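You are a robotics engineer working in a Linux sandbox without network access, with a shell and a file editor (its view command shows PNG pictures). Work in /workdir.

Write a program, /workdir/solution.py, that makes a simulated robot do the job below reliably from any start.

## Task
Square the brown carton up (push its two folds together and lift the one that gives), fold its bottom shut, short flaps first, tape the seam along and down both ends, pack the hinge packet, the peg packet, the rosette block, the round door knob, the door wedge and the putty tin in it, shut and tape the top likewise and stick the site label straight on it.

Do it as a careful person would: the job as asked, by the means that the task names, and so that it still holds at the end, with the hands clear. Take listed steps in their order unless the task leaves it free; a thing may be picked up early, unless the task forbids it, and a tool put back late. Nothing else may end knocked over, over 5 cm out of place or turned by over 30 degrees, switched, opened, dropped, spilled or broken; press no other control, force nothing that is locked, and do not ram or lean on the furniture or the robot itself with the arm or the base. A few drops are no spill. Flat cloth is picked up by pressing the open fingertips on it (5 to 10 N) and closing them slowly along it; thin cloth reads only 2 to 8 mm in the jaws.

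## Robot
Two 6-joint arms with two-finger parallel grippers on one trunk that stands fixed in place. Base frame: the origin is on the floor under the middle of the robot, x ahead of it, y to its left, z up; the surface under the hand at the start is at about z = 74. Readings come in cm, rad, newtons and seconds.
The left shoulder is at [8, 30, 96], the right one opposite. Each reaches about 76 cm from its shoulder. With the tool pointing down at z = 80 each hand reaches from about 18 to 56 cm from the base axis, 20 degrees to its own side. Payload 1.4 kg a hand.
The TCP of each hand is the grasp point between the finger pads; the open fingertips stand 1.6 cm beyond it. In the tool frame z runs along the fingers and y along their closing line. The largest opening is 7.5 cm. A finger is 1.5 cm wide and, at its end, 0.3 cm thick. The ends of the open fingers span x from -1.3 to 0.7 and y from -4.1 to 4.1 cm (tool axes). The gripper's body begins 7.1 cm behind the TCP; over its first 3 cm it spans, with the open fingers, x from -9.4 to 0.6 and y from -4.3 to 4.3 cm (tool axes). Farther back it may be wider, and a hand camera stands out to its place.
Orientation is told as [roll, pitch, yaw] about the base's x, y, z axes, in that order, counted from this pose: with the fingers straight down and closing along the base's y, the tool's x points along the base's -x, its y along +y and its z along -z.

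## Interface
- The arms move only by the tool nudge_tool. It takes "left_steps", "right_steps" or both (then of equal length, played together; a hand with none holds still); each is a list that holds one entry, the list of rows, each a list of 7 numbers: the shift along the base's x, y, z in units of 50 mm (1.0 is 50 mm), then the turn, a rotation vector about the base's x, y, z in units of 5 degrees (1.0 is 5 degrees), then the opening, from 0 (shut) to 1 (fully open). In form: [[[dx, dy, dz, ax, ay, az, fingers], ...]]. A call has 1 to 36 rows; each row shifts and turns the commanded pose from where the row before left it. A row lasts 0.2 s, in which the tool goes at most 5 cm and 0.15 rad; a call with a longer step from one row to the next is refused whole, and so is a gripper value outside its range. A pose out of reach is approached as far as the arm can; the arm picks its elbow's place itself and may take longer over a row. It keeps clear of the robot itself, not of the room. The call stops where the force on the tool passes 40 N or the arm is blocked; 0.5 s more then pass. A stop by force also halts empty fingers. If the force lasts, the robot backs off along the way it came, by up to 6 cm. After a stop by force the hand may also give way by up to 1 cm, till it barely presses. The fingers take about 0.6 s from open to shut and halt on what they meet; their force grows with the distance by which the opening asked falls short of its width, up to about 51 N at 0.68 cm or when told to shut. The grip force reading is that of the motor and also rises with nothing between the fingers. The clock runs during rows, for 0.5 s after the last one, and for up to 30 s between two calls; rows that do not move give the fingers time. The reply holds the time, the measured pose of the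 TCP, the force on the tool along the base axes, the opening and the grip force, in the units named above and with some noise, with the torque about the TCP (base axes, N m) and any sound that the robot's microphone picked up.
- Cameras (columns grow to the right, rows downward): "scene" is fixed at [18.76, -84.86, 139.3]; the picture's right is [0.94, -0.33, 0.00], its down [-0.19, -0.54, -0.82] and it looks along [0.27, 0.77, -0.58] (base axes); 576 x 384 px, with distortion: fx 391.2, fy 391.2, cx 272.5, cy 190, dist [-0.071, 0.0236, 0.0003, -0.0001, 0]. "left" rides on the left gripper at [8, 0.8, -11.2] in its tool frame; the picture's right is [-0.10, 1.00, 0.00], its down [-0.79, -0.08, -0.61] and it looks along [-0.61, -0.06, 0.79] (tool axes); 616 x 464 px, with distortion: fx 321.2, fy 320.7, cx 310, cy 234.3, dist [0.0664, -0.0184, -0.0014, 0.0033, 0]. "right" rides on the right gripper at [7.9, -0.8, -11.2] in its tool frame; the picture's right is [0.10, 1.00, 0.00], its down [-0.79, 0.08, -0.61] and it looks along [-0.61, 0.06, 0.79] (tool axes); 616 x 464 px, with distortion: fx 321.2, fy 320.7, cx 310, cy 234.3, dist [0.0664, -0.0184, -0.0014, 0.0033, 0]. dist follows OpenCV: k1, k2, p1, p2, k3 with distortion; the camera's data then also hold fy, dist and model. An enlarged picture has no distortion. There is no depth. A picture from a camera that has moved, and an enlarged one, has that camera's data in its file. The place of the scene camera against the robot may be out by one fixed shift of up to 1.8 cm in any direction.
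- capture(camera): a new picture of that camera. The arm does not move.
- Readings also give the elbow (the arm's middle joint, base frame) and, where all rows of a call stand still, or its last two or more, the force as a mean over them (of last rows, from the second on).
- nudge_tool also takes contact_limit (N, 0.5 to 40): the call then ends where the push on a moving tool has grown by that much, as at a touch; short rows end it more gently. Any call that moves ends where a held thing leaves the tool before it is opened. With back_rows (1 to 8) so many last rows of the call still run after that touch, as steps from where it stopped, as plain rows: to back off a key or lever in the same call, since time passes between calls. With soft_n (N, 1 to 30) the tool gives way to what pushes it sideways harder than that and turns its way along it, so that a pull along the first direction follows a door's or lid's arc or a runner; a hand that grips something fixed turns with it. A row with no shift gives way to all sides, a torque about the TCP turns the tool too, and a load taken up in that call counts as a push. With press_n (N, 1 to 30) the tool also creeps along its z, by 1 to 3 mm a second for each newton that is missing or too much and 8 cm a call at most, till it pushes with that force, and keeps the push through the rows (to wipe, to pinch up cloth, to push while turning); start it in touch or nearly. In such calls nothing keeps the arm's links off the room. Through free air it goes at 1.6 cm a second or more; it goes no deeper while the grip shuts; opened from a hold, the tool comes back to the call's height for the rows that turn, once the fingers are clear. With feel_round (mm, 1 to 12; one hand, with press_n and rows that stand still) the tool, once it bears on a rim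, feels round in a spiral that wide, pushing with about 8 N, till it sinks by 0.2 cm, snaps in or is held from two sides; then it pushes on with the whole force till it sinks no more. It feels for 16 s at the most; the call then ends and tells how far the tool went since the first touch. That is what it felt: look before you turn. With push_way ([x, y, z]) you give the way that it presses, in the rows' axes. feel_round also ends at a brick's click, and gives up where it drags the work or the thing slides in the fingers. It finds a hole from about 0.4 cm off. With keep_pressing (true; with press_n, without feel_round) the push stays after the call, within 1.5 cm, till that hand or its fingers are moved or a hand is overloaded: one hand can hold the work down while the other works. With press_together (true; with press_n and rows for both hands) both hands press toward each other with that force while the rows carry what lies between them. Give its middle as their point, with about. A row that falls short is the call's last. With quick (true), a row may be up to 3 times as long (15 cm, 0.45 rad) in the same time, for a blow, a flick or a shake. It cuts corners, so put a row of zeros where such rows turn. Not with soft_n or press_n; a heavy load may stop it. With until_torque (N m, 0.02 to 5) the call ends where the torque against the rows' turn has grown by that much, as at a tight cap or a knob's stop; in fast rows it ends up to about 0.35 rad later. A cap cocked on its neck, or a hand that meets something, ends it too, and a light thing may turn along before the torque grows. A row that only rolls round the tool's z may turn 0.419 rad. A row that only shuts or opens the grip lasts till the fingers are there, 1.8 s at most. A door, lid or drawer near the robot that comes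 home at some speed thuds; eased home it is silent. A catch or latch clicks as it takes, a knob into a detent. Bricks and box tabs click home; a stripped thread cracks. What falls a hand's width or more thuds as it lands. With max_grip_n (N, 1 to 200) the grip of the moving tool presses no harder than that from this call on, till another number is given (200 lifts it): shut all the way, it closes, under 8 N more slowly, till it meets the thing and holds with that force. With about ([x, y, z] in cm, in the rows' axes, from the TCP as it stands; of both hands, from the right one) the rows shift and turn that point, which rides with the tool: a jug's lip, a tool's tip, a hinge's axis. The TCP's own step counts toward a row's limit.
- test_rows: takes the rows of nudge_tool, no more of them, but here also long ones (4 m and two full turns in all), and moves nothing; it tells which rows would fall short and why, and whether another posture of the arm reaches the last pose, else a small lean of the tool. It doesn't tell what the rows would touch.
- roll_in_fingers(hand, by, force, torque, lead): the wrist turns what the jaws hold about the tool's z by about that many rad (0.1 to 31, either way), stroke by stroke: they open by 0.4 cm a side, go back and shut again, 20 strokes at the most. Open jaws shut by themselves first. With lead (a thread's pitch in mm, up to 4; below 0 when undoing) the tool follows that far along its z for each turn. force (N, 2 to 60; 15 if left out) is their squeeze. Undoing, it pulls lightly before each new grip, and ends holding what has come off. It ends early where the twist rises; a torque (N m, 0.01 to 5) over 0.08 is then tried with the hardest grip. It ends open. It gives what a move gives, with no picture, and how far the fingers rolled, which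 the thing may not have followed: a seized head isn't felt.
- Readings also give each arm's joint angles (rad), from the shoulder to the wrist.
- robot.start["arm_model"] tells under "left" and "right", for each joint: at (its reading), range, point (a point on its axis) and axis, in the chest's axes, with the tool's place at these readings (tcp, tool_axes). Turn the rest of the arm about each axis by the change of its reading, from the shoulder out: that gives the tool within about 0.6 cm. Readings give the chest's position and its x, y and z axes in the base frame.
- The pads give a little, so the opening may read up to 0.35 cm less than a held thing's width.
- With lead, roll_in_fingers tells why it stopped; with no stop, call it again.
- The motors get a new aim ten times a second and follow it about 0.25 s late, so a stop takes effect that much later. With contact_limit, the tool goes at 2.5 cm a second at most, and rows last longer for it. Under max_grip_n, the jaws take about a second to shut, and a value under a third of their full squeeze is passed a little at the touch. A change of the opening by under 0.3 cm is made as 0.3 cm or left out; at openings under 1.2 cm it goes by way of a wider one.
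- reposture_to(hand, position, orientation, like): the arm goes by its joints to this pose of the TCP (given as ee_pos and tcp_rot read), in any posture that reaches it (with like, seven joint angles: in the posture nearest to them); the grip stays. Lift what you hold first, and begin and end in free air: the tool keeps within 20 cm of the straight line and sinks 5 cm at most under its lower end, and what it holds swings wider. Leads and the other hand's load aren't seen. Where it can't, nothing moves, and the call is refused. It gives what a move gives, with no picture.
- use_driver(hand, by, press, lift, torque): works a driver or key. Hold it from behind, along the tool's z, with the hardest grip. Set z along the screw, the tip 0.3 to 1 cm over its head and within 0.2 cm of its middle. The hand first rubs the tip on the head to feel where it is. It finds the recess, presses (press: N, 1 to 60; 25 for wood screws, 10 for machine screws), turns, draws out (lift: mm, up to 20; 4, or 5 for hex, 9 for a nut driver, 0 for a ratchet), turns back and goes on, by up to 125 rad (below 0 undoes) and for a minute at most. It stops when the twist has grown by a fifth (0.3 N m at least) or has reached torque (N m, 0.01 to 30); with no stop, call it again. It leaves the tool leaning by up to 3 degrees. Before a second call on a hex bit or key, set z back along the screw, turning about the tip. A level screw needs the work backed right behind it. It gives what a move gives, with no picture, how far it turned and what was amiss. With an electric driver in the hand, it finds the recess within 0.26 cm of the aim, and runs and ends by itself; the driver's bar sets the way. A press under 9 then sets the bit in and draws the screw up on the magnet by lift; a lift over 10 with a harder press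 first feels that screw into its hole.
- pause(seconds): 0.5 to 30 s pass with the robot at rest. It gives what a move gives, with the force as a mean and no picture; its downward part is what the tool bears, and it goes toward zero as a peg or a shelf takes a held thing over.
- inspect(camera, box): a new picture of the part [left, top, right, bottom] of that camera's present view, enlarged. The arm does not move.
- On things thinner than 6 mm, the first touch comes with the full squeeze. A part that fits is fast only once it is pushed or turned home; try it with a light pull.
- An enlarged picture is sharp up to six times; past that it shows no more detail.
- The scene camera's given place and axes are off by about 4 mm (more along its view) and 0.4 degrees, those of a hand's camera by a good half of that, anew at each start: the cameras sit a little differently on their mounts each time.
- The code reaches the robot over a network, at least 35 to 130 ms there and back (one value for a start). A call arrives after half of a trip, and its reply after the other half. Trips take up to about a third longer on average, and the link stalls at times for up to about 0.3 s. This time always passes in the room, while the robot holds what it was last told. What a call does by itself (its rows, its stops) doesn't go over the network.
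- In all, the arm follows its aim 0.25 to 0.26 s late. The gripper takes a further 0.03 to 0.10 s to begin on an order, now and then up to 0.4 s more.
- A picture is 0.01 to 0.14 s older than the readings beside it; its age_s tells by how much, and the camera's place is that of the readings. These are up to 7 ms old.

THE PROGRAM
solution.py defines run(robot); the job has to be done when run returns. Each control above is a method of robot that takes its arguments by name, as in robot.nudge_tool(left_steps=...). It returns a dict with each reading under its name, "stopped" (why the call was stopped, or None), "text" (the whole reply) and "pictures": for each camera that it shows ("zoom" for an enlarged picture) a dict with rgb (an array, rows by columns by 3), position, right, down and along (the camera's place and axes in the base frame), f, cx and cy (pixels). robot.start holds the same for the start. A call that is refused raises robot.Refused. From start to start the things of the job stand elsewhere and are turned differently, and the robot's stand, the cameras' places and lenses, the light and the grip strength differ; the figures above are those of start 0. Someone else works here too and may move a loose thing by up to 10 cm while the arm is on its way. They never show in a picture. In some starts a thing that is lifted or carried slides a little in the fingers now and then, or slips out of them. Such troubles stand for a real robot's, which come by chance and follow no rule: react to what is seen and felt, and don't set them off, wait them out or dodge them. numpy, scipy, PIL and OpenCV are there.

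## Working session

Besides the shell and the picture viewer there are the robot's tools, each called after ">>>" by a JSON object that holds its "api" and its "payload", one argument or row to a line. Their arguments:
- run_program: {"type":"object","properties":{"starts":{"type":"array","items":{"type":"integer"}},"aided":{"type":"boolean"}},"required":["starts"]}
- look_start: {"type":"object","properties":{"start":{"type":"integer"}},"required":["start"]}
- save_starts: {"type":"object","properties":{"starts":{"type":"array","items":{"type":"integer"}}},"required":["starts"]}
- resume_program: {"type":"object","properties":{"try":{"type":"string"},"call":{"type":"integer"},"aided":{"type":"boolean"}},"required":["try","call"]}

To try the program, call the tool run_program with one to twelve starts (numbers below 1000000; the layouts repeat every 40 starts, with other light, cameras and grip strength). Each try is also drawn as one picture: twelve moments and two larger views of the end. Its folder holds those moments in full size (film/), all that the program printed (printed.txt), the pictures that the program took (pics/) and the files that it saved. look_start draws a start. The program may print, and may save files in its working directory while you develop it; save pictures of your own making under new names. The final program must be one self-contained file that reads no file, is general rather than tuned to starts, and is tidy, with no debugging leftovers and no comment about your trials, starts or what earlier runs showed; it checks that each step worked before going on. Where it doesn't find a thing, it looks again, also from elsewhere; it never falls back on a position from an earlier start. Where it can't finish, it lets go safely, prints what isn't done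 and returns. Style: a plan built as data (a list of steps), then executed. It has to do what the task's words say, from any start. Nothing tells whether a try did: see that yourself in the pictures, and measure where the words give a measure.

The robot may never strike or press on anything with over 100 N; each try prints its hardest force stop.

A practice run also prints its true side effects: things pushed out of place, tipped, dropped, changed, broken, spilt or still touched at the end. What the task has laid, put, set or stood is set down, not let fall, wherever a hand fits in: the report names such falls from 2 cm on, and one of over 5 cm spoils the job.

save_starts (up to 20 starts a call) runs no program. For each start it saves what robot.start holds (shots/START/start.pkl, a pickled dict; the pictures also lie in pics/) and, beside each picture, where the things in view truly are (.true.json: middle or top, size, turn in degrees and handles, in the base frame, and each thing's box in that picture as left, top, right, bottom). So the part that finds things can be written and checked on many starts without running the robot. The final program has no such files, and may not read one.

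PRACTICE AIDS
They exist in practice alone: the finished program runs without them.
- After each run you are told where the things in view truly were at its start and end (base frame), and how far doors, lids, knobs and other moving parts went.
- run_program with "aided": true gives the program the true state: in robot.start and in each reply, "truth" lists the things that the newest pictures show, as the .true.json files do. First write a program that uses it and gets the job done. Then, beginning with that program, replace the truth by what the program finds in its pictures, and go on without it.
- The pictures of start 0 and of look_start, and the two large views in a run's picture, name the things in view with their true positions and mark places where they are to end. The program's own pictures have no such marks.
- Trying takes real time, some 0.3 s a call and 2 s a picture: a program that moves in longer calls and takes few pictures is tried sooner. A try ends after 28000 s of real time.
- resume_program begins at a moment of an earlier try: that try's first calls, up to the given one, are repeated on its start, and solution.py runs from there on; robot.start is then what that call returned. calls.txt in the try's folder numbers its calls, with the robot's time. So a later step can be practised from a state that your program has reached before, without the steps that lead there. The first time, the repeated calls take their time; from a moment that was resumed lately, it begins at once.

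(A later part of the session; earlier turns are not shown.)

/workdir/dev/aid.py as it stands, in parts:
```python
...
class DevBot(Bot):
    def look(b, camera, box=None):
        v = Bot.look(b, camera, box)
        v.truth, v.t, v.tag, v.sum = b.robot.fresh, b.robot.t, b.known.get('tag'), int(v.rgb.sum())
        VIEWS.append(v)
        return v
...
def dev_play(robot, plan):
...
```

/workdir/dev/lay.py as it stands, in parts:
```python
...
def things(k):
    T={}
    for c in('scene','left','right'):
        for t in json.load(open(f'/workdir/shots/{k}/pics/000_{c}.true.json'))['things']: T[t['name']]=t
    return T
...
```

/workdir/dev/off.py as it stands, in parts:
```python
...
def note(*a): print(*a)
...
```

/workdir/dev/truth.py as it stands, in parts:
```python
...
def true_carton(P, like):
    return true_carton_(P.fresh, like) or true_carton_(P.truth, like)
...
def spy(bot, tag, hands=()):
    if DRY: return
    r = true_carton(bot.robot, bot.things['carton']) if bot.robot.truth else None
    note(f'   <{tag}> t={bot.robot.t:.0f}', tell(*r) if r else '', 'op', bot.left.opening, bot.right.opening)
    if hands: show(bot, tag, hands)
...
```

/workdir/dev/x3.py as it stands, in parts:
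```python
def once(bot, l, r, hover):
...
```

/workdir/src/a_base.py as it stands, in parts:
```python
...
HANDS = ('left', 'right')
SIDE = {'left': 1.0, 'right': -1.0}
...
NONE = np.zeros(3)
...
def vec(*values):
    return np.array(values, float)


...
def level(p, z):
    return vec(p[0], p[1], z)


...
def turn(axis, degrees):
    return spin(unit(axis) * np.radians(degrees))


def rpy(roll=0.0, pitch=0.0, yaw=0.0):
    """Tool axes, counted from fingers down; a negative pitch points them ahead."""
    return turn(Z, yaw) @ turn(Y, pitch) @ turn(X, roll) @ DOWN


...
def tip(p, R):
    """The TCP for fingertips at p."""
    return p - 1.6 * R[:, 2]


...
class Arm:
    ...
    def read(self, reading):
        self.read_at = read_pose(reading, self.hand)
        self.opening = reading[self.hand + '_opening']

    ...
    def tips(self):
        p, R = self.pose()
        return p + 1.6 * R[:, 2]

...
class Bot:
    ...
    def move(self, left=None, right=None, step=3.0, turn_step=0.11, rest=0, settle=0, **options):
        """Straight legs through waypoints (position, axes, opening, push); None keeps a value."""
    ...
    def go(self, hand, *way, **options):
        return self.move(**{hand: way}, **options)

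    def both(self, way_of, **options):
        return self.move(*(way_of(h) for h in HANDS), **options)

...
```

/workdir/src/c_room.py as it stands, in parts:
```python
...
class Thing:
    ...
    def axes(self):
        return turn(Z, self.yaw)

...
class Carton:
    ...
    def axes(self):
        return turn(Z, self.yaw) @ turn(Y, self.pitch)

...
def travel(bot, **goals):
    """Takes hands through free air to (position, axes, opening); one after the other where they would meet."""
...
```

```bash
cd /workdir && cat src/c_room.py src/d_see.py dev/truth.py dev/aid.py dev/x3.py dev/b.sh dev/l.sh
```

```text
# ---------------------------------------------------------------- the things and the room between them

LONG, SHORT, WALL, FLAP, CARD = 12.0, 8.5, 5.05, 8.4, 0.35
ITEMS = {'hinge packet': (8.0, 4.8, 2.8), 'peg packet': (7.5, 4.5, 3.4), 'rosette block': (5.6, 5.6, 2.4),
         'round door knob': (4.8, 4.8, 3.9), 'door wedge': (8.4, 3.6, 3.0), 'putty tin': (5.4, 5.4, 3.4)}
SIZES = {**ITEMS, 'gun': (30.7, 12.5, 5.8), 'feeder': (15.2, 12.0, 7.5)}


class Thing:
    """An upright block of the given size, by default standing on the table."""

    def __init__(self, size, place, yaw=0.0, foot=TABLE):
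        self.size, self.yaw = np.array(size, float), yaw
        self.centre = level(place, foot + size[2] / 2)

    @property
    def axes(self):
        return turn(Z, self.yaw)

    def block(self):
        return self

    def distance(self, points):
        beyond = np.abs((points - self.centre) @ self.axes) - self.size / 2
        return norm(np.maximum(beyond, 0)) + np.minimum(beyond.max(-1), 0)


class Carton:
    """The carton as twelve panels. Its own x runs along the short walls, y along the long ones, z to the upper end.

    A pitch of -90 lays that end toward the robot; a skew of -90 folds the walls flat.
    Flap angles (0 open, 90 shut) are those of the left, right, near and far flap.
    """

    def __init__(self, place, yaw, pitch=0.0, skew=0.0, upper=(0, 0, 0, 0), lower=(0, 0, 0, 0)):
        self.place, self.yaw, self.pitch, self.skew = level(place, TABLE), yaw, pitch, skew
        self.upper, self.lower = np.array(upper, float), np.array(lower, float)

    def but(self, **changes):
        return Carton(**{**vars(self), **changes})

    @property
    def axes(self):
        return turn(Z, self.yaw) @ turn(Y, self.pitch)

    @property
    def centre(self):
        return self.place + Z * (CARD / 2 - (self.own_panels() @ self.axes[2]).min())

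    def own_panels(self):
        short = vec(cos(self.skew), sin(self.skew), 0)
        walls = [(s * LONG * Y, short, SHORT, s * np.cross(short, Z), WALL - 0.2) for s in (1, -1)]
        walls += [(s * SHORT * short, Y, LONG, -s * X, WALL + 0.15) for s in (-1, 1)]
        panels = [[mid + along * half * i + Z * hinge * j for i, j in ((-1, -1), (1, -1), (1, 1), (-1, 1))]
                  for mid, along, half, _, hinge in walls]
        for end, angles in ((Z, self.upper), (-Z, self.lower)):
            for (mid, along, half, inward, hinge), angle in zip(walls, angles):
                flap = FLAP * (end * cos(angle) + inward * sin(angle))
                panels.append([mid + end * hinge + along * (half - 0.3) * i + flap * j
                               for i, j in ((-1, 0), (1, 0), (1, 1), (-1, 1))])
        return np.array(panels)

    def panels(self):
        return self.centre + self.own_panels() @ self.axes.T

    def block(self):
        corners = (self.panels().reshape(-1, 3) - self.place) @ turn(Z, self.yaw)
        low, high = corners.min(0) - CARD / 2, corners.max(0) + CARD / 2
        return Thing(high - low, self.place + turn(Z, self.yaw) @ (low + high) / 2, self.yaw)


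PLATFORM = Thing((27, 91, 11), (2, 0), foot=79.8)
FINGER = np.array([(0.4, -1.3), (-0.4, -1.3), (0.3, 0), (-1.5, 0), (0.1, 1.3), (-2.6, 1.3), (-0.2, 2.6), (-3.9, 2.6),
                   (-0.4, 4.2), (-3, 4.2), (-5.7, 4.2), (-8.3, 5.2)])
PALM = np.array([(x, y, -7, 1.8) for x in (-1, -4.4, -7.8) for y in (-2.7, 0, 2.7)]
                + [(-4.4, 0, z, 3.1) for z in (-10.5, -13.5, -16.6)]
                + [(8, 0, -11.2, 1.8), (5, 0, -11, 0.8), (2, 0, -11, 0.8)])


def line(a, b, count):
    return np.linspace(a, b, count)


def balls(points, radius):
    return np.column_stack([points, np.broadcast_to(radius, len(points))])


def moved(spheres, p, R):
    return balls(p + spheres[:, :3] @ R.T, spheres[:, 3])


def body(hand, q, opening):
    """Spheres (centre and radius) that fill an arm with its hand."""
    p, R, points, axes = chain(hand, q)
    radius = 0.3 + 0.15 * (FINGER[:, 1] + 1.3)
    fingers = [np.column_stack([FINGER[:, 0], s * (opening / 2 + radius - 0.15), -FINGER[:, 1], radius]) for s in (1, -1)]
    motor = SIDE[hand] * axes[4] * 7.2
    return np.vstack([moved(np.vstack([*fingers, PALM]), p, R), balls(line(points[4], points[4] + motor, 3), 3.1),
                      balls(line(points[3], points[3] + motor, 2), 3.3), balls(line(points[3], points[2], 7), 4.3),
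                      balls(line(points[2], points[1], 6), 5.0)])


def gap(a, b):
    return (cdist(a[:, :3], b[:, :3]) - a[:, 3:] - b[:, 3]).min()


def room(spheres, blocks):
    return min((block.distance(spheres[:, :3]) - spheres[:, 3]).min() for block in blocks)


def blocks_of(bot, *but):
    return [thing.block() for name, thing in bot.things.items() if name not in but]


def clearance(bot, hand, pose, opening, blocks):
    """How far the arm and what it holds keep from the blocks, the table and the platform; below 0 out of reach."""
    q, margin = joints(hand, *pose)
    if margin < 0:
        return 30 * margin - 5
    spheres = body(hand, q, opening)
    plain = room(spheres[:-3], [PLATFORM])
    spheres = np.vstack([spheres, moved(bot.arm[hand].held, *pose)])
    return min(plain, room(spheres, blocks or [PLATFORM]), (spheres[:, 2] - spheres[:, 3]).min() - TABLE + 1.5)


def ways_between(hand, start, end):
    """Ways from pose to pose: through the joints, then over rising heights, then by postures off to the side."""
    for height in (0, 86, 92, 98, 104, 110):
        rise, fall = ([(q, R) for q in line(p, level(p, max(p[2], height)), int(max(height - p[2], 0) / 3) + 1)]
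                      for p, R in (start, end))
        rise, fall = ([part[0]] + [pose for pose in part[1:] if joints(hand, *pose)[1] > 0] for part in (rise, fall))
        yield rise[1:] + swing(hand, rise[-1], fall[-1]) + fall[-2::-1]
    chance, ends = np.random.default_rng(0), np.array([joints(hand, *pose)[0] for pose in (start, end)])
    for spread in line(0.15, 0.5, 120):
        q = chance.dirichlet((1, 1)) @ ends + spread * chance.normal(size=6)
        by = chain(hand, np.clip(q, LIMITS[:, 0] + 0.1, LIMITS[:, 1] - 0.1))[:2]
        yield swing(hand, start, by) + swing(hand, by, end)


def route(bot, hand, end, opening):
    """The first way to a pose that keeps clear of all things; at its ends it may be as near as they are."""
    start, blocks = bot.arm[hand].aim, blocks_of(bot)
    width = 7.5 * max(opening, bot.arm[hand].grip)
    ends = [(pose[0], clearance(bot, hand, pose, width, blocks)) for pose in (start, end)]
    best = (-np.inf, None)
    for way in ways_between(hand, start, end):
        spare = np.inf
        for pose in way:
            asked = min(2.5, *(free - 0.3 + 0.25 * norm(pose[0] - p) for p, free in ends))
            spare = min(spare, clearance(bot, hand, pose, width, blocks) - asked)
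            if spare < best[0]:
                break
        if spare > best[0] + 0.2 or spare >= 0:
            best = spare, way
        if spare >= 0:
            break
    require(best[0] > -2, f'no free way for the {hand} hand')
    return [(*pose, opening) for pose in best[1]]


def travel(bot, **goals):
    """Takes hands through free air to (position, axes, opening); one after the other where they would meet."""
    ways = {h: route(bot, h, goal[:2], goal[2]) for h, goal in goals.items()}

    def least_gap(stages):
        at = {h: bot.arm[h].aim for h in HANDS}
        gaps = []
        for stage in stages:
            for k in range(max(map(len, stage.values()))):
                at.update({h: way[min(k, len(way) - 1)][:2] for h, way in stage.items()})
                gaps.append(gap(*(body(h, joints(h, *at[h])[0], 7.5) for h in HANDS)))
        return min(min(gaps), 3.0)

    singly = [{h: way} for h, way in ways.items()]
    for stage in max(([ways], singly, singly[::-1]), key=least_gap):
        bot.move(**stage, step=4.5, turn_step=0.14)


def eyeing(target, bearing, slope, distance):
    """The tool pose whose camera sees a point beside the fingers, looking along a bearing and down a slope."""
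    out = -turn(Z, bearing) @ X
    R = end_on(out, 90 - slope - 16)
    return target + distance * (out * cos(slope) + Z * sin(slope)) - R @ vec(8, 0, -11.2), R


def end_on(out, lean):
    """Tool axes for a hand that leans toward `out` and closes across it, with its camera on that side."""
    return frame(-Z * cos(lean) - out * sin(lean), np.cross(out, Z))


def against(edge, way, R, depth):
    """The TCP at which shut fingers, pushing along `way` with their tips `depth` below a level edge, touch it."""
    h = np.linspace(-1.6, 4.6, 63)
    back = np.interp(h, [-1.6, 0, 2.5, 3.8, 4.6], [-0.6, -2, -4.5, -6.5, -9.4])
    rims = np.vstack([np.column_stack([x, s * (0.79 + 0.305 * h), -h]) for x in (back, 0.59 - 0.07 * h) for s in (1, -1)])
    rims = rims @ R.T
    height, along = rims[:, 2].min() + depth, np.cross(Z, way)
    return edge - Z * height - way * (rims[rims[:, 2] <= height] @ way).max() - along * (1.2 * R[:, 2] @ along)


# ---------------------------------------------------------------- seeing

def watch_carton(bot, hands):
    box = bot.things['carton']
    target = level(box.place, min(box.centre[2], 85))
    travel(bot, **{h: (*eyeing(target, -55 * SIDE[h], 38, 47), 1) for h in hands})
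    return [bot.look(h) for h in HANDS] + [close_up(bot, box.centre, 20)]


def approach(bot, name, plan):
    """Takes the hands to where the plan has them hover, and looks once more; follows a thing that has been moved."""
    for _ in range(4):
        before, hover = bot.things[name], plan()[0]
        travel(bot, **hover)
        after = look_again(bot, name, list(hover))
        if norm(after.centre - before.centre) < 1.5 and abs(wrap(after.yaw - before.yaw)) < 12:
            return plan()
    raise Trouble(f'the {name} does not stay in one place')


# ================================================================ DEV: truth stand-ins
EDGES = dict(zip(range(20), [25,36,35,23,23.5,24,28.5,18,31,35,25,29,21,24,23.5,24,29,21,21,23]))
def true_carton(P, like):
    return true_carton_(P.fresh, like) or true_carton_(P.truth, like)
def true_carton_(T, like):
    """Carton from the truth, labelled like the expected one."""
    T = {tuple(n.split()[2:]): t for n, t in T.items() if n.startswith('brown carton') and 'inside' not in n}
    sk = [t['now'] if 'back' not in n else 180 - t['now'] for n, t in T.items() if n[-1:] == ('wall',)]
    skew = (np.mean(sk) if sk else like.skew + 90) - 90
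    names = ('left', 'right', 'front', 'back')
    ang = lambda end: [T[(w, end, 'flap')]['now'] if (w, end, 'flap') in T else np.nan for w in names]
    c = Carton((0, 0), 0, 0, skew, np.nan_to_num(ang('bottom')), np.nan_to_num(ang('top')))
    own = c.own_panels().mean(1)
    keys = [('left', 'wall'), ('right', 'wall'), (), ('back', 'wall')] + [(w, e, 'flap') for e in ('bottom', 'top') for w in names]
    use = [i for i, k in enumerate(keys) if k in T]
    if len(use) < 3: return None
    A, B = own[use], np.array([T[keys[i]]['centre'] for i in use])
    C = Rotation.align_vectors(B - B.mean(0), A - A.mean(0))[0].as_matrix(); m = B.mean(0) - C @ A.mean(0)
    best = None
    for F, order in ((np.eye(3), [0, 1, 2, 3]), (np.diag([-1., -1, 1]), [1, 0, 3, 2]), (np.diag([-1., 1, -1]), [0, 1, 3, 2]), (np.diag([1., -1, -1]), [1, 0, 2, 3])):
        fit = np.trace(like.axes.T @ C @ F)
        if best is None or fit > best[0]: best = (fit, F, order)
    _, F, order = best; C = C @ F; flip = F[2, 2] < 0
    up, lo = [np.array(ang(e))[order] for e in (('top', 'bottom') if flip else ('bottom', 'top'))]
    out = Carton(m, heading(C[:, 1]) - 90, like.pitch, -skew if flip else skew, np.where(np.isnan(up), like.upper, up), np.where(np.isnan(lo), like.lower, lo))
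    out.yaw = wrap(out.yaw)
    return out, m[2] - out.centre[2], np.degrees(norm(rotvec(out.axes.T @ C)))
def tell(c, dz=0, tilt=0):
    return f'xy={c.place[:2].round(1)} yaw={c.yaw:.0f} skew={c.skew:.0f} up={c.upper.round().astype(int)} lo={c.lower.round().astype(int)}' + (f' DZ={dz:.1f} TILT={tilt:.0f}' if abs(dz) > .3 or tilt > 2.5 else '')
def spy(bot, tag, hands=()):
    if DRY: return
    r = true_carton(bot.robot, bot.things['carton']) if bot.robot.truth else None
    note(f'   <{tag}> t={bot.robot.t:.0f}', tell(*r) if r else '', 'op', bot.left.opening, bot.right.opening)
    if hands: show(bot, tag, hands)
def find_carton(bot, *free, hands=HANDS):
    views = watch_carton(bot, hands)
    if not DRY:
        for v in views: v.expect, v.free_names = vars(bot.things['carton']).copy(), free
        c, dz, tilt = true_carton(bot.robot, bot.things['carton'])
        note('   seen', tell(c, dz, tilt)); require(tilt < 12, 'carton tipped')
        bot.things['carton'] = c
    return bot.things['carton']
ALIAS = {'gun': 'blue tape gun', 'feeder': 'label feeder'}
def true_thing(bot, name):
    t = bot.robot.truth[ALIAS.get(name, name)]
    p = vec(*t['centre'])
    if name == 'feeder':
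        yaw = t['yaw'] + 90
        return Thing(SIZES[name], p - 1.6 * turn(Z, yaw) @ X, yaw)
    return Thing(SIZES[name], p, t['yaw'], t['foot_top_z'][0])
def take_stock(bot):
    T = bot.robot.truth; c = T['brown carton']
    bot.things['carton'] = Carton(vec(*c['centre']) + 8.5 * turn(Z, c['yaw']) @ X, c['yaw'] + 90, -90, -88)
    for n in SIZES:
        if ALIAS.get(n, n) in T: bot.things[n] = true_thing(bot, n)
        else: note('no truth for', n)
    import json
    k = min(range(20), key=lambda k: sum(norm(vec(*t['centre']) - vec(*T[t['name']]['centre'])) for t in json.load(open(f'/workdir/shots/{k}/pics/000_scene.true.json'))['things'] if t['name'] in T and t['name'] in (*ITEMS, 'site label', 'brown carton')))
    bot.known['front edge'], bot.known['right edge'] = EDGES[k], {5: -48}.get(k, -58)
    bot.known['work place'] = vec(max(39, min(45, EDGES[k] + 9)), 0, TABLE)
    note('layout', k, bot.known['work place'])
def watch_gun(bot):
    gun = bot.things['gun']
    off = gun.centre - vec(6, -30, 0)
    options = [eyeing(gun.centre, heading(off) + d, slope, 36) for slope in (60, 70, 50, 80) for d in (0, 25, -25)]
    pose = max(options, key=lambda pose: min(2, clearance(bot, 'right', pose, 7.5, blocks_of(bot))) + min(0.1, joints('right', *pose)[1]))
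    travel(bot, right=(*pose, 1))
    return [bot.look('right'), close_up(bot, gun.centre, 16)]
def find_gun(bot):
    views = watch_gun(bot)
    if not DRY:
        for v in views: v.expect = vars(bot.things['gun']).copy()
        bot.things['gun'] = true_thing(bot, 'gun')
    return bot.things['gun']
def spy_gun(bot, tag):
    if DRY or 'blue tape gun' not in bot.robot.truth: return
    g = bot.robot.truth['blue tape gun']; c = vec(*g['centre']); fresh = '' if 'blue tape gun' in bot.robot.fresh else 'STALE'
    if 'gun' in bot.things: return note(f'   <{tag}>', fresh, 'off', (c - bot.things['gun'].centre).round(1), 'yaw', wrap(g['yaw'] - bot.things['gun'].yaw), 'tilt', g['tilt'])
    p, R = bot.right.pose(); shift, axes = bot.known['gun in hand']; G = R @ axes; o = p + R @ shift
    d = vec(*g['handles'][0]) - c; r = np.cross(unit(G @ vec(-9.3, -1.74, 0)), unit(d)); true = c + spin(r) @ G @ ROLLER
    box = bot.things['carton']; top = box.centre + (WALL + CARD) * Z; t = true_carton(bot.robot, box)
    note(f'   <{tag}> t={bot.robot.t:.0f}', fresh, 'centre err', (G.T @ (c - o)).round(1), 'rot', np.degrees(G.T @ r).round(), *(('roller', (box.axes.T @ (true - top)).round(1), 'P', bot.right.felt().round(), tell(*t)) if G[2, 0] < -.7 else ()))
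def look_again(bot, name, hands):
    views = [bot.look(h) for h in hands] + [close_up(bot, bot.things[name].centre, 22)]
    if not DRY:
        old = bot.things[name]
        for v in views: v.expect, v.free_names = vars(old).copy(), ('again', name)
        bot.things[name] = true_carton(bot.robot, old)[0] if name == 'carton' else true_thing(bot, name)
        if norm(old.centre - bot.things[name].centre) > .7: note('   MOVED', name, bot.things[name].centre - old.centre)
    return bot.things[name]


# ================================================================ DEV ONLY
import builtins, copy, glob, pickle, time, traceback
np.set_printoptions(precision=2, suppress=True, linewidth=170, legacy='1.25')
DRY = globals().get('DRY', False)
LOG = open('log.txt', 'w')
import sys, types
SOL = sys.modules['sol'] = types.ModuleType('sol')
for _c in (Thing, Carton): _c.__module__ = 'sol'; setattr(SOL, _c.__name__, _c)
def note(*a):
    builtins.print(*[round(float(v), 2) if isinstance(v, (float, np.floating)) else v for v in a], file=LOG, flush=True)
class Proxy:
    def __init__(s, robot):
        s.robot, s.start, s.Refused = robot, robot.start, robot.Refused
        s.truth, s.fresh, s.calls, s.last, s.t, s.reply = {}, {}, 0, 0, robot.start['t'], robot.start
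        s.take(robot.start)
    def take(s, r):
        if r.get('truth'):
            s.fresh = {t['name']: t for t in r['truth']}; s.truth.update(s.fresh)
        if 'left_ee_pos' in r:
            s.t, s.last, s.reply = r['t'], s.calls, r
            odd = [l for l in r['text'].split('\n') if l and not l.startswith(('t:', 'left_', 'right_', 'chest', 'stops so far', 'left joints allow', 'right joints allow'))]
            if odd: note('   !! t=%.0f' % s.t, ' | '.join(odd)[:240], '||', r['stopped'] or '')
        return r
    def __getattr__(s, name):
        def call(**k):
            s.calls += 1
            return s.take(getattr(s.robot, name)(**k))
        return call
VIEWS = []
class DevBot(Bot):
    def look(b, camera, box=None):
        v = Bot.look(b, camera, box)
        v.truth, v.t, v.tag, v.sum = b.robot.fresh, b.robot.t, b.known.get('tag'), int(v.rgb.sum())
        VIEWS.append(v)
        return v
    def solve(b, hand, p, R, opening):
        if DRY: DRY(b, hand, p, R, opening)
        return Bot.solve(b, hand, p, R, opening) if not DRY else joints(hand, p, R)[0]
def show(b, tag='', hands=HANDS):
    if DRY: return
    for h in hands:
        a = b.arm[h]; p, R = a.pose(); r = b.robot.reply
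        note(f"[{tag}] t={b.robot.t:.0f} {h[0]} p={p.round(1)} dp={(p - a.aim[0]).round(1)} dR={np.degrees(rotvec(R @ a.aim[1].T)).round(0)} P={a.felt().round(1)} op={a.opening} gf={r[h + '_gripper_force']}")
def light(v):
    w = copy.copy(v); w.rgb = w.free = None; w.shape = v.rgb.shape if v.rgb is not None else v.shape
    return w.__dict__
def dev_play(robot, plan):
    P = Proxy(robot); b = DevBot(P); first = 0; snaps = {}
    if P.t > .2:
        found = [(abs(t - P.t) + sum(norm(v['at'][h] - b.arm[h].read_at[0]) for h in HANDS), -i, t, f)
                 for i, f in enumerate(sorted(glob.glob('/workdir/runs/*/index.pkl'))) for t, v in pickle.load(open(f, 'rb')).items()]
        gap, _, t, f = min(found); S = pickle.load(open(f.replace('index', 'state'), 'rb'))[t]
        note('resumed', f, t, gap, S['name'])
        for h in HANDS: b.arm[h].__dict__.update(S['arms'][h])
        b.mount, b.known, first, P.calls, P.truth = S['mount'], S['known'], S['k'] + 1, S['call'], {**S['truth'], **P.truth}
        b.things = S['things']
        w = View.__new__(View); w.__dict__.update(b.known['whole scene']); w.rgb = np.zeros(w.shape, np.uint8); b.known['whole scene'] = w
        first = globals().get('FIRST', first)
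    try:
        for k, (step, *args) in list(enumerate(plan))[first:]:
            b.known['tag'] = step.__name__; t0 = time.process_time()
            step(b, *args)
            note(f'== {k} {step.__name__} t={P.t:.1f} call={P.last} cpu={time.process_time() - t0:.0f}')
            if DRY: DRY(b, None, step.__name__); continue
            known = {n: light(v) if n == 'whole scene' else v for n, v in b.known.items() if n != 'survey'}
            snaps[P.t] = copy.deepcopy(dict(at={h: b.arm[h].read_at[0] for h in HANDS}, arms={h: b.arm[h].__dict__ for h in HANDS}, mount=b.mount, known=known, things=b.things, k=k, name=step.__name__, call=P.last, truth=P.truth))
    except Exception as e:
        note('FAILED in', k, step.__name__, 't=%.0f' % P.t, repr(e), '' if isinstance(e, Trouble) else traceback.format_exc()[-600:], '|', ' < '.join(f'{f.name}:{f.lineno}' for f in traceback.extract_tb(e.__traceback__)[:0:-1]))
        if DRY: builtins.print('FAILED in', step.__name__, traceback.format_exc()[-700:] if not isinstance(e, Trouble) else e)
        else: show(b, 'fail'); b.look('scene')
    if not DRY:
        pickle.dump(snaps, open('state.pkl', 'wb')); pickle.dump({t: dict(at=v['at']) for t, v in snaps.items()}, open('index.pkl', 'wb'))
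        pickle.dump(dict(views=[light(v) for v in VIEWS], truth=P.truth, offset={h: b.arm[h].offset for h in HANDS}), open('views.pkl', 'wb'))
def once(bot, l, r, hover):
        flat = bot.things['carton'] = true_carton(bot.robot, bot.things['carton'])[0]
        right = -flat.axes[:, 1]
        stop, fold = flat.place - 21.1 * right, flat.place + 22.3 * right
        RL, RR = [turn(Z, flat.yaw + a[2]) @ rpy(a[0], a[1]) for a in (l, r)]
        travel(bot, left=(tip(stop + 4 * Z, RL), RL, 0), right=(tip(fold + 4 * Z, RR), RR, 0))
        bot.move([(tip(stop + 1.2 * Z, RL),)], [(tip(fold + 1.5 * Z, RR),)], step=1.5, settle=1)
        bot.move([(tip(stop, RL),), (None, None, None, -5 * Z)], [(tip(fold + .1 * Z, RR),), (None, None, None, -2.5 * Z)], step=0.4, rest=1)
        z0 = bot.right.tips()[2]; fold = level(fold, z0 + hover)
        bot.move([(None, None, None, 3 * right - 16 * Z)], [(tip(fold, RR), None, None, NONE), (tip(fold - 2.6 * right, RR),), (None, None, None, -4 * right)], step=0.5)
        z1 = bot.right.tips()[2] - z0
        fold = fold + right * ((bot.right.tips() - fold) @ right)
        hold = lambda push: (None, None, None, push * right - 16 * Z)
        th = lambda: (round(180 - bot.robot.truth['brown carton back wall']['now'], 1), round(bot.robot.truth['brown carton back wall']['centre'][2] - 75.2, 1), bot.robot.reply['right_contact_force'][1])
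        bot.move([hold(6)], [(tip(fold, RR), None, None, -8 * right), (tip(fold + 1.6 * Z, RR),)], step=0.5)
        for F in (8, 11, 14, 17, 20):
            bot.move([hold(F * .6)], [(None, None, None, -F * right)])
            if th()[0] > 3: break
        note(l, r, flat.place[:2], round(z1, 2), F, th())
        bot.move([hold(3)], [(None, None, None, -7 * right), (tip(fold + .3 * Z, RR),)], step=.5)
        bot.move([(None, None, None, NONE), (tip(stop + 3 * Z, RL),)], [(tip(fold + .3 * Z + right, RR), None, None, NONE), (tip(fold + 3 * Z + 1.5 * right, RR),)], step=1.5)
        if th()[0] > 2.2: note('rest', th())
def probe(bot):
    bot.look('scene'); bot.look('left'); bot.look('right')
    once(bot, (-25, 0, 0), (-5, -20, 0), .35)
    once(bot, (-25, -10, 0), (-5, -20, 0), .35)
    once(bot, (-25, 0, 0), (-15, -20, 0), .35)
    flat = bot.things['carton']; R = rpy(0, -10, 0); p = flat.place + vec(-16, 0, .15)
    travel(bot, right=(tip(p + 3 * Z, R), R, 1)); bot.go('right', (tip(p, R),), (tip(p + 11 * X, R),), (tip(p + 10 * X + 5 * Z, R),), step=1)
    once(bot, (-25, 0, 0), (-5, -20, 0), .35)
    once(bot, (-25, -10, 0), (-5, -20, 0), .35)
def run(robot): dev_play(robot, [(calibrate,), (take_stock,), (park_gun,), (probe,)])
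#!/bin/bash
cd /workdir; cat src/*.py dev/aid.py dev/truth.py "$@" > solution.py; python3 -m py_compile solution.py
#!/bin/bash
# dev/l.sh [run number] [from pattern] : logs of the last run
cd /workdir/runs; n=${1:-$(ls | tail -1 | cut -c1-3)}; for d in ${n}_*; do echo "#### $d"; if [ -n "$2" ]; then sed -n "/$2/,\$p" $d/log.txt; else cat $d/log.txt; fi | grep -v '^   !! t=[0-9]* heard: rip || *$' | cut -c1-${W:-230}; done
```

View /workdir/start0/pics/000_scene.png

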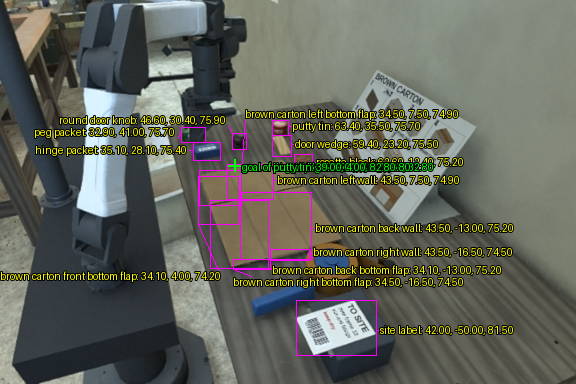

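```bash
cd /workdir && ls runs | tail -12; for r in 065 066 067 068; do W=150 dev/l.sh $r | grep -v '^==' | grep -v '^layout' | head -30; done
```

```text
061_start8
062_start0
062_start1
062_start5
063_start0
064_start0
064_start1
064_start5
065_start1
066_start1
067_start1
068_start0
#### 065_start1
resumed /workdir/runs/064_start1/index.pkl 75.3 0.05 park_gun
(-25, -5, -20, 0.35) 0.3 [(2.0, 0.8), (2.0, 0.8), (2.0, 0.9)]
(-25, -5, -35, 0.35) 0.3 [(2.0, 1.1), (2.0, 1.1), (2.0, 1.1)]
(-25, -18, -20, 0.35) 0.41 [(2.0, 0.7), (2.0, 0.8), (2.0, 0.8)]
(-25, 6, -20, 0.35) 0.09 [(2.0, 0.9), (2.0, 0.9), (2.0, 1.0)]
(-25, 17, -20, 0.35) 0.12 [(2.0, 0.9), (2.0, 1.0), (2.0, 1.0)]
(-25, 30, -20, 0.35) 0.12 [(2.0, 1.0), (2.0, 1.1), (2.0, 1.1)]
(-45, -5, -20, 0.35) 0.37 [(2.0, 0.6), (2.0, 0.7), (2.0, 0.8)]
(-14, -5, -20, 0.35) 0.46 [(2.0, 0.7), (2.0, 0.7), (2.0, 0.8)]
(-25, -5, -20, 0.8) 0.62 [(2.0, 0.9), (2.0, 1.0), (2.0, 1.0)]
(-45, 30, -20, 0.7) 0.21 [(2.0, 1.1), (2.0, 1.4), (2.0, 1.5)]
#### 066_start1
resumed /workdir/runs/064_start1/index.pkl 75.3 0.05 park_gun
slow 14 (2.0, 1.0, -12.0, 8.5) 8.27
slow 18 (2.0, 1.1, -15.4, 11.0) 10.54
slow 21 (2.0, 1.1, -18.1, 11.1) 12.24
   !! t=94 stopped in row 1 (right hand): the arm was blocked (hand on something outside); the commanded pose is now the measured one || stopped in ro
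stopped (2.0, 0.9, -0.2, 1.6)
fast True (2.0, 1.0, -15.3, 16.2)
   !! t=126 stopped in row 9 (right hand): the arm was blocked (hand on something outside); the commanded pose is now the measured one || stopped in r
press False (2.0, 2.0, -0.9, 2.4)
ow a turn about the tool's z of: [2.094, -2.094]
chest position: [-0.0, 0.02, 96.0]
chest axes: [[1.0, 0.0002, 0.0001], [-0.0002, 1.0, 0.0], [-0.0001, 0.0, 1.0]]
stops so far: 2
stopped in row 9 (right hand): the arm was blocked (hand on something outside); the commanded pose is now the measured one
#### 067_start1
resumed /workdir/runs/064_start1/index.pkl 75.3 0.05 park_gun
(-25, -10, 12) (-5, -20, 0) 0.43 20 (2.0, 0.8)
(-25, 0, 0) (-5, -20, 0) 0.46 20 (2.0, 0.6)
(-20, -20, 15) (-5, -20, 0) 0.43 20 (2.0, 0.7)
(-32, -20, 15) (-5, -20, 0) 0.44 20 (2.0, 0.7)
(-25, -10, 12) (30, -30, 10) 0.0 20 (2.0, 0.0)
(-25, -10, 12) (30, -40, 10) 0.52 20 (2.0, 0.0)
(-25, -10, 12) (30, -22, 10) -0.27 20 (2.0, 0.2)
(-25, -10, -12) (30, -30, 10) -0.31 20 (2.0, 0.0)
#### 068_start0
resumed /workdir/runs/064_start0/index.pkl 68.7 0.04 park_gun
(-25, 0, 0) (-5, -20, 0) [43.5 -4.5] 0.63 20 (8.0, 1.7, -15.2)
(-25, -10, 0) (-5, -20, 0) [43.43 -4.38] 0.7 17 (7.3, 1.5, -14.2)
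(-25, 0, 0) (-15, -20, 0) [43.38 -4.1 ] 0.69 20 (7.2, 1.5, -17.1)
   !! t=134 right hand out of reach, approached as far as the arm can: row 2 (row 2: the arm would meet the robot's body; short by 0.9 cm and 0.0 rad)
FAILED in 3 probe t=134 Trouble('a move was stopped')  | require:26 < move:274 < go:301 < probe:1393
[fail] t=134 l p=[43.9 17.6 78.7] dp=[ 0.5 -0.   0.2] dR=[-1. -1.  0.] P=[-0.2 -0.5 -1.4] op=0.0 gf=38.4
[fail] t=134 r p=[27.4 -3.7 77.8] dp=[0. 0. 0.] dR=[0. 0. 0.] P=[0. 0. 0.] op=7.5 gf=0.0
```

```bash
cd /workdir && python3 - <<'E'
s=open('dev/x3.py').read()
s=s[:s.index('def probe')]+'''
def carry(bot, place, yaw):
        flat = bot.things['carton'] = true_carton(bot.robot, bot.things['carton'])[0]
        def at(h, place, yaw, out, up):
            R = turn(Z, yaw) @ rpy(-12 * SIDE[h], -20); return tip(place + turn(Z, yaw) @ Y * SIDE[h] * (20.8 + out) + up * Z, R), R
        travel(bot, **{h: (*at(h, flat.place, flat.yaw, 1.5, 4), 0) for h in HANDS})
        bot.both(lambda h: [at(h, flat.place, flat.yaw, 1.5, .2)], step=1, settle=1)
        side = lambda h, yaw: -5 * SIDE[h] * turn(Z, yaw) @ Y
        bot.both(lambda h: [at(h, flat.place, flat.yaw, 0, .2), (None, None, None, side(h, flat.yaw)), at(h, flat.place, flat.yaw, 0, .6)], step=.6)
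        bot.both(lambda h: [(*at(h, place, yaw, 0, .6), None, side(h, yaw))], step=1.5)
        bot.both(lambda h: [(*at(h, place, yaw, 0, .3), None, NONE), at(h, place, yaw, 1.5, .6), at(h, place, yaw, 2, 4)], step=1)
        spy(bot, 'carried')
def probe(bot):
    bot.look('scene'); bot.look('left'); bot.look('right')
    spy(bot, 'start')
    carry(bot, vec(43.5, -4.5, 74), 0)
    bot.look('scene'); bot.look('left'); bot.look('right')
    once(bot, (-25, 0, 0), (-5, -20, 0), .35)
    once(bot, (-25, -10, 0), (-5, -20, 0), .65)
    once(bot, (-25, 0, 0), (-15, -20, 0), .65)
def run(robot): dev_play(robot, [(calibrate,), (take_stock,), (park_gun,), (probe,)])
'''
open('dev/x3.py','w').write(s)
E
dev/b.sh dev/x3.py
```

```text
(no output)
```

>>> {"api": "resume_program", "payload": {
  "try": "064_start1",
  "call": 51,
  "aided": true
}}

```text
start 1: the program ran to its end; ended at 155 s after 51 calls; force stops 0; side effects: none; picture: runs/069_start1/film.png
truly, at the start (base frame, cm): brown carton middle [51.4, 7.5, 74.2], turned -82.0 degrees; hinge packet middle [55.8, 35.1, 75.4], turned 174.0 degrees; brown carton inside top [47.0, 6.9, 82.8], turned -82.0 degrees; peg packet middle [41.8, 29.2, 75.7], turned 12.0 degrees; rosette block middle [58.8, 25.9, 75.2], turned -161.0 degrees; round door knob middle [71.4, 27.9, 75.9], turned -109.0 degrees; door wedge middle [66.3, 39.3, 75.5], turned -24.0 degrees; putty tin middle [47.2, 49.9, 75.7], turned 116.0 degrees; site label middle [51.7, -48.6, 81.5], turned -111.0 degrees; brown carton front bottom flap middle [42.1, 6.2, 74.2], turned to 0.0 degrees (shut 90.0, open 0.0); brown carton back bottom flap middle [44.5, -10.6, 75.2], turned to 0.0 degrees (shut 90.0, open 0.0);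 brown carton left bottom flap middle [42.0, 9.8, 74.9], turned to 0.0 degrees (shut 90.0, open 0.0); brown carton right bottom flap middle [45.4, -14.0, 74.5], turned to -0.0 degrees (shut 90.0, open 0.0); brown carton back wall middle [53.8, -9.3, 75.2], turned to 178.0 degrees (shut 90.0, open 0.0); brown carton left wall middle [50.9, 11.0, 74.9], turned to 2.0 degrees (shut 90.0, open 0.0); brown carton front top flap middle [60.7, 8.8, 74.2], turned to 0.0 degrees (shut 90.0, open 0.0)
truly, at the end (base frame, cm): brown carton middle [51.3, 10.5, 74.2], turned -87.0 degrees; hinge packet middle [55.8, 35.1, 75.4], turned 174.0 degrees; brown carton inside top [46.9, 10.2, 82.8], turned -87.0 degrees; peg packet middle [41.8, 29.2, 75.7], turned 12.0 degrees; rosette block middle [58.8, 26.1, 75.2], turned -162.0 degrees; round door knob middle [71.4, 27.9, 75.9], turned -109.0 degrees; door wedge middle [66.3, 39.3, 75.5], turned -24.0 degrees; putty tin middle [47.2, 49.9, 75.7], turned 116.0 degrees; site label middle [51.7, -48.6, 81.5], turned -111.0 degrees; brown carton left wall middle [51.1, 14.0, 74.9], turned to 2.0 degrees (shut 90.0, open 0.0); brown carton left top flap middle [60.1, 14.5, 74.9], turned to 0.0 degrees (shut 90.0, open 0.0); brown carton left bottom flap middle [42.2, 13.4, 74.9], turned to 0.1 degrees (shut 90.0, open 0.0); brown carton back wall middle [52.3, -6.5, 75.2], turned to 178.0 degrees (shut 90.0, open 0.0); brown carton front top flap middle [60.7, 11.0, 74.2], turned to 0.0 degrees (shut 90.0, open 0.0); brown carton back bottom flap middle [43.0, -7.0, 75.2], turned to 0.0 degrees (shut 90.0, open 0.0); brown carton front bottom flap middle [42.0, 9.9, 74.2], turned to 0.0 degrees (shut 90.0, open 0.0)
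truly, parts that move: brown carton front bottom flap turns from 90 (shut) to 0 (open) degrees: 0 at the start, 0 to 0 on the way, 0 at the end; brown carton back bottom flap turns from 90 (shut) to 0 (open) degrees: 0 at the start, 0 to 0 on the way, 0 at the end; brown carton left bottom flap turns from 90 (shut) to 0 (open) degrees: 0 at the start, 0 to 0.4 on the way, 0.1 at the end; brown carton right bottom flap turns from 90 (shut) to 0 (open) degrees: -0 at the start, -0 to -0 on the way, -0 at the end; brown carton back wall turns from 90 (shut) to 0 (open) degrees: 178 at the start, 178 to 178 on the way, 178 at the end; brown carton left wall turns from 90 (shut) to 0 (open) degrees: 2 at the start, 2 to 2.1 on the way, 2 at the end; brown carton front top flap turns from 90 (shut) to 0 (open) degrees: 0 at the start, 0 to 0 on the way, 0 at the end; brown carton left top flap turns from 90 (shut) to 0 (open) degrees: 0 at the start, 0 to 0 on the way, 0 at the end
```

```bash
cd /workdir && W=170 dev/l.sh
```

```text
#### 069_start1
resumed /workdir/runs/064_start1/index.pkl 75.3 0.05 park_gun
   <start> t=75 xy=[52.6 -0.9] yaw=8 skew=-88 up=[0 0 0 0] lo=[0 0 0 0] op 7.49 5.28
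   <carried> t=91 xy=[52.1  1.8] yaw=4 skew=-88 up=[0 0 0 0] lo=[0 0 0 0] op 0.0 0.0
(-25, 0, 0) (-5, -20, 0) [52.11  1.76] 0.52 20 (2.0, 0.7, -19.0)
(-25, -10, 0) (-5, -20, 0) [51.97  1.86] 0.72 20 (2.0, 0.7, -19.3)
(-25, 0, 0) (-15, -20, 0) [51.87  1.91] 0.6 20 (2.0, 0.8, -17.3)
== 3 probe t=154.9 call=102 cpu=1
```

View /workdir/runs/069_start1/film.png

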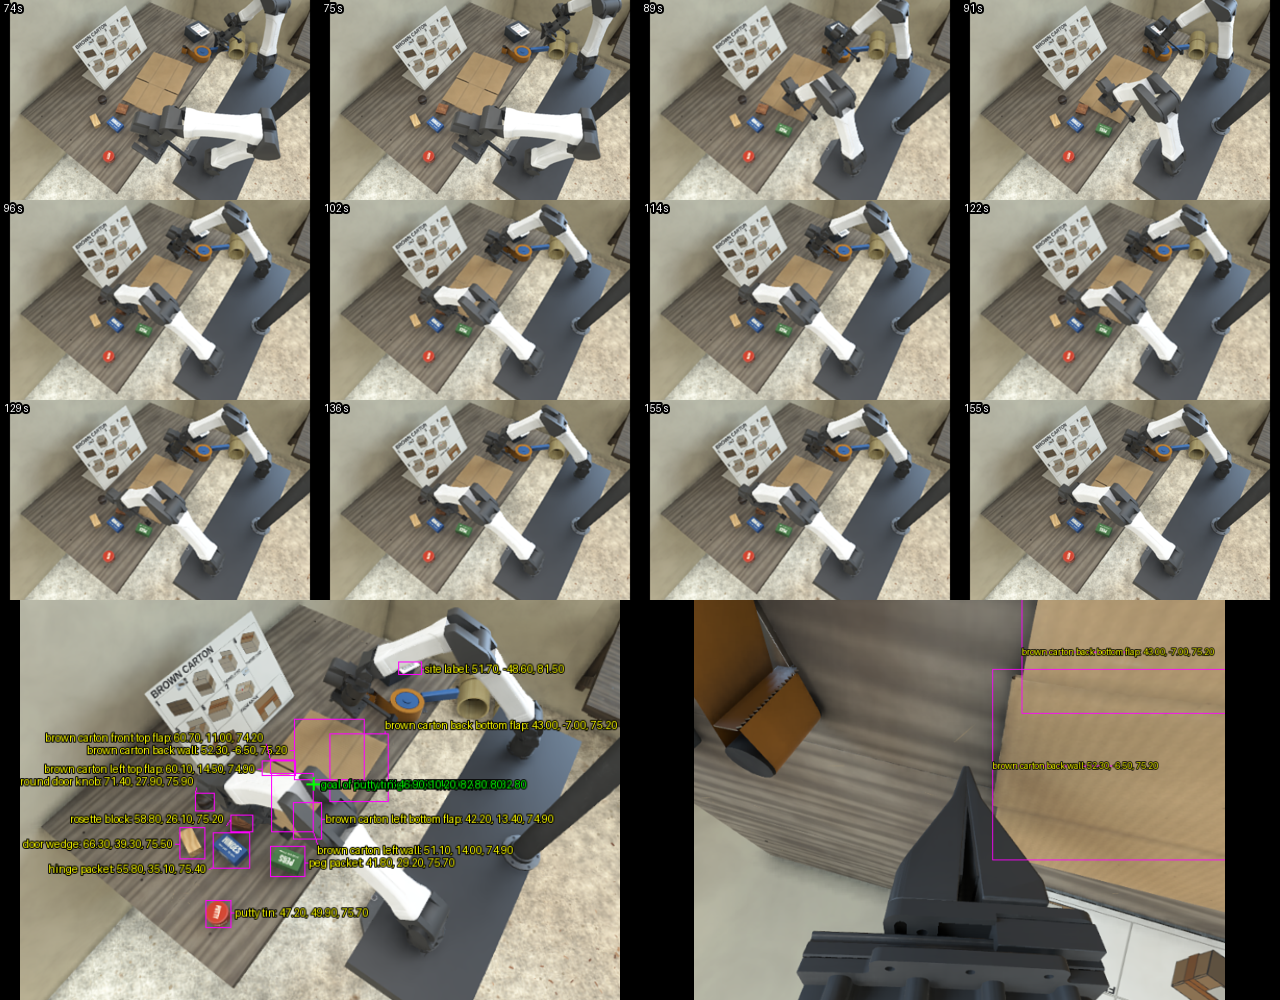

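```bash
cd /workdir && python3 - <<'E'
s=open('dev/x3.py').read()
s=s[:s.index('def carry')]+'''
def carry(bot, place, yaw):
        flat = bot.things['carton'] = true_carton(bot.robot, bot.things['carton'])[0]
        def at(h, place, yaw, out, up):
            R = turn(Z, yaw) @ rpy(-14 * SIDE[h], -15); return tip(place + turn(Z, yaw) @ Y * SIDE[h] * (20.8 + out) + up * Z, R), R
        travel(bot, **{h: (*at(h, flat.place, flat.yaw, 1.2, 4), 0) for h in HANDS})
        bot.both(lambda h: [at(h, flat.place, flat.yaw, 1.2, .3)], step=1, settle=1)
        side = lambda h, yaw: -6 * SIDE[h] * turn(Z, yaw) @ Y - 1.5 * Z * (h == 'left')
        bot.both(lambda h: [at(h, flat.place, flat.yaw, 0, .25), (None, None, None, side(h, flat.yaw))], step=.6)
        note(bot.left.tips(), bot.right.tips()); spy(bot, 'squeezed')
        bot.both(lambda h: [(*at(h, place, yaw, 0, .25), None, side(h, yaw))], step=1.5)
        note(bot.left.tips(), bot.right.tips())
        bot.both(lambda h: [(*at(h, place, yaw, 0, .3), None, NONE), at(h, place, yaw, 1.5, .6), at(h, place, yaw, 2, 4)], step=1)
        spy(bot, 'carried')
def ledge(bot, s, lean, r):
        flat = bot.things['carton'] = true_carton(bot.robot, bot.things['carton'])[0]
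        right, near = -flat.axes[:, 1], flat.axes[:, 2]
        th = lambda: (round(180 - bot.robot.truth['brown carton back wall']['now'], 1), round(bot.robot.truth['brown carton back wall']['centre'][2] - 75.2, 1), bot.left.tips().round(2))
        RL = turn(Z, flat.yaw) @ turn(Y, -lean) @ rpy(0, 0, -90); RR = turn(Z, flat.yaw) @ rpy(*r)
        edge = flat.place + (s - 20.5) * right + 13.6 * near
        fold = flat.place + 22.3 * right + 11 * near
        travel(bot, left=(tip(edge + 1.5 * near + 4 * Z, RL), RL, 0), right=(tip(fold + 4 * Z, RR), RR, 0))
        bot.move([(tip(edge + 1.5 * near + 1.2 * Z, RL),)], [(tip(fold + 1.2 * Z, RR),)], step=1.5, settle=1)
        bot.move([(tip(edge + 1.5 * near, RL),), (None, None, None, -2.5 * Z)], [(tip(fold, RR),), (None, None, None, -2.5 * Z)], step=0.4, rest=1)
        z0 = bot.left.tips()[2]; edge = level(edge, z0 + .6); fold = level(fold, bot.right.tips()[2] + .35); note('table', z0)
        bot.move([(tip(edge + 1.5 * near, RL), None, None, NONE), (tip(edge - .5 * near, RL),)], [(tip(fold, RR), None, None, NONE)], step=.5, settle=1)
        note('in', th())
        bot.go('left', (tip(edge - .5 * near - .25 * Z, RL), None, None, -4 * Z), (None, None, None, -15 * Z - 3 * near), step=.5, rest=1)
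        note('down', th())
        bot.go('right', (tip(fold - 2 * right, RR),), (None, None, None, -7 * right), step=.5)
        note('push', th())
        for up in (1.5, 3, 5):
            bot.go('right', (tip(fold - (2 + up * up / 34) * right + up * Z, RR),), step=.7); note(up, th())
        bot.go('right', (tip(fold - 2 * right, RR), None, None, -4 * right), (tip(fold + 3 * Z, RR), None, None, NONE))
        bot.go('left', (None, None, None, NONE), (tip(edge + near + 4 * Z, RL),))
        spy(bot, 'after')
def probe(bot):
    bot.look('scene'); bot.look('left'); bot.look('right')
    ledge(bot, 12, 20, (-5, -10, 0))
    bot.look('scene'); bot.look('left'); bot.look('right')
    carry(bot, vec(43.5, -3, 74), 0)
    bot.look('scene'); bot.look('left'); bot.look('right')
    once(bot, (-25, 0, 0), (-5, -20, 0), .35)
    once(bot, (-25, -10, 0), (-5, -20, 0), .65)
def run(robot): dev_play(robot, [(calibrate,), (take_stock,), (park_gun,), (probe,)])
'''
open('dev/x3.py','w').write(s)
E
dev/b.sh dev/x3.py
```

```text
(no output)
```

>>> {"api": "resume_program", "payload": {
  "try": "064_start1",
  "call": 51,
  "aided": true
}}

```text
start 1: the program ran to its end; ended at 157 s after 54 calls; force stops 0; side effects: none; picture: runs/070_start1/film.png
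truly, at the start (base frame, cm): brown carton middle [51.4, 7.5, 74.2], turned -82.0 degrees; hinge packet middle [55.8, 35.1, 75.4], turned 174.0 degrees; brown carton inside top [47.0, 6.9, 82.8], turned -82.0 degrees; peg packet middle [41.8, 29.2, 75.7], turned 12.0 degrees; rosette block middle [58.8, 25.9, 75.2], turned -161.0 degrees; round door knob middle [71.4, 27.9, 75.9], turned -109.0 degrees; door wedge middle [66.3, 39.3, 75.5], turned -24.0 degrees; putty tin middle [47.2, 49.9, 75.7], turned 116.0 degrees; site label middle [51.7, -48.6, 81.5], turned -111.0 degrees; brown carton front bottom flap middle [42.1, 6.2, 74.2], turned to 0.0 degrees (shut 90.0, open 0.0); brown carton back bottom flap middle [44.5, -10.6, 75.2], turned to 0.0 degrees (shut 90.0, open 0.0); brown carton left bottom flap middle [42.0, 9.8, 74.9], turned to 0.0 degrees (shut 90.0, open 0.0); brown carton right bottom flap middle [45.4, -14.0, 74.5], turned to -0.0 degrees (shut 90.0, open 0.0); brown carton back wall middle [53.8, -9.3, 75.2], turned to 178.0 degrees (shut 90.0, open 0.0); brown carton left wall middle [50.9, 11.0, 74.9], turned to 2.0 degrees (shut 90.0, open 0.0); brown carton front top flap middle [60.7, 8.8, 74.2], turned to 0.0 degrees (shut 90.0, open 0.0)
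truly, at the end (base frame, cm): brown carton middle [49.1, 10.0, 74.2], turned -81.0 degrees; hinge packet middle [55.8, 35.1, 75.4], turned 174.0 degrees; brown carton inside top [44.7, 9.3, 82.8], turned -81.0 degrees; peg packet middle [41.8, 29.2, 75.7], turned 12.0 degrees; rosette block middle [58.7, 26.5, 75.2], turned -167.0 degrees; round door knob middle [71.4, 27.9, 75.9], turned -109.0 degrees; door wedge middle [66.3, 39.3, 75.5], turned -24.0 degrees; putty tin middle [47.2, 49.9, 75.7], turned 116.0 degrees; site label middle [51.7, -48.6, 81.5], turned -111.0 degrees; brown carton left wall middle [48.5, 13.5, 74.9], turned to 2.0 degrees (shut 90.0, open 0.0); brown carton right wall middle [52.3, -10.2, 74.5], turned to 2.0 degrees (shut 90.0, open 0.0); brown carton left top flap middle [57.4, 14.9, 74.9], turned to 0.0 degrees (shut 90.0, open 0.0); brown carton right bottom flap middle [43.5, -11.6, 74.5], turned to -0.0 degrees (shut 90.0, open 0.0); brown carton left bottom flap middle [39.6, 12.1, 74.9], turned to 0.1 degrees (shut 90.0, open 0.0); brown carton back wall middle [51.8, -6.7, 75.2], turned to 178.0 degrees (shut 90.0, open 0.0); brown carton back bottom flap middle [42.5, -8.2, 75.2], turned to -0.3 degrees (shut 90.0, open 0.0)
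truly, parts that move: brown carton front bottom flap turns from 90 (shut) to 0 (open) degrees: 0 at the start, -0.1 to 0 on the way, 0 at the end; brown carton back bottom flap turns from 90 (shut) to 0 (open) degrees: 0 at the start, -0.3 to 0 on the way, -0.3 at the end; brown carton left bottom flap turns from 90 (shut) to 0 (open) degrees: 0 at the start, 0 to 0.2 on the way, 0.1 at the end; brown carton right bottom flap turns from 90 (shut) to 0 (open) degrees: -0 at the start, -0 to -0 on the way, -0 at the end; brown carton back wall turns from 90 (shut) to 0 (open) degrees: 178 at the start, 162.2 to 178 on the way, 178 at the end; brown carton left wall turns from 90 (shut) to 0 (open) degrees: 2 at the start, 2 to 17.8 on the way, 2 at the end; brown carton front top flap turns from 90 (shut) to 0 (open) degrees: 0 at the start, 0 to 0 on the way, 0 at the end; brown carton left top flap turns from 90 (shut) to 0 (open) degrees: 0 at the start, 0 to 0 on the way, 0 at the end
```

```bash
cd /workdir && W=170 dev/l.sh
```

```text
#### 070_start1
resumed /workdir/runs/064_start1/index.pkl 75.3 0.05 park_gun
table 73.88
in (2.0, 0.0, array([38.54,  5.68, 74.43]))
down (2.0, 0.0, array([38.3 ,  5.62, 73.94]))
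push (2.1, 0.0, array([38.31,  5.63, 73.94]))
1.5 (5.9, 1.1, array([38.31,  5.63, 73.94]))
3 (11.0, 2.6, array([38.32,  5.64, 73.94]))
5 (17.8, 4.6, array([38.32,  5.64, 73.94]))
   <after> t=100 xy=[52.7 -0.8] yaw=8 skew=-88 up=[0 0 0 0] lo=[0 0 0 0] op 0.0 0.0
[50.02 17.38 74.69] [ 54.99 -18.77  74.56]
   <squeezed> t=109 xy=[52.5  0.7] yaw=7 skew=-88 up=[0 0 0 0] lo=[0 0 0 0] op 0.0 0.0
[43.99 14.97 74.88] [ 42.9  -20.86  74.57]
   <carried> t=114 xy=[50.5  1.6] yaw=9 skew=-88 up=[0 0 0 0] lo=[0 0 0 0] op 0.0 0.0
(-25, 0, 0) (-5, -20, 0) [50.54  1.6 ] 0.46 20 (2.0, 0.7, -17.8)
(-25, -10, 0) (-5, -20, 0) [50.45  1.59] 0.65 20 (2.0, 0.8, -17.9)
== 3 probe t=157.1 call=105 cpu=1
```

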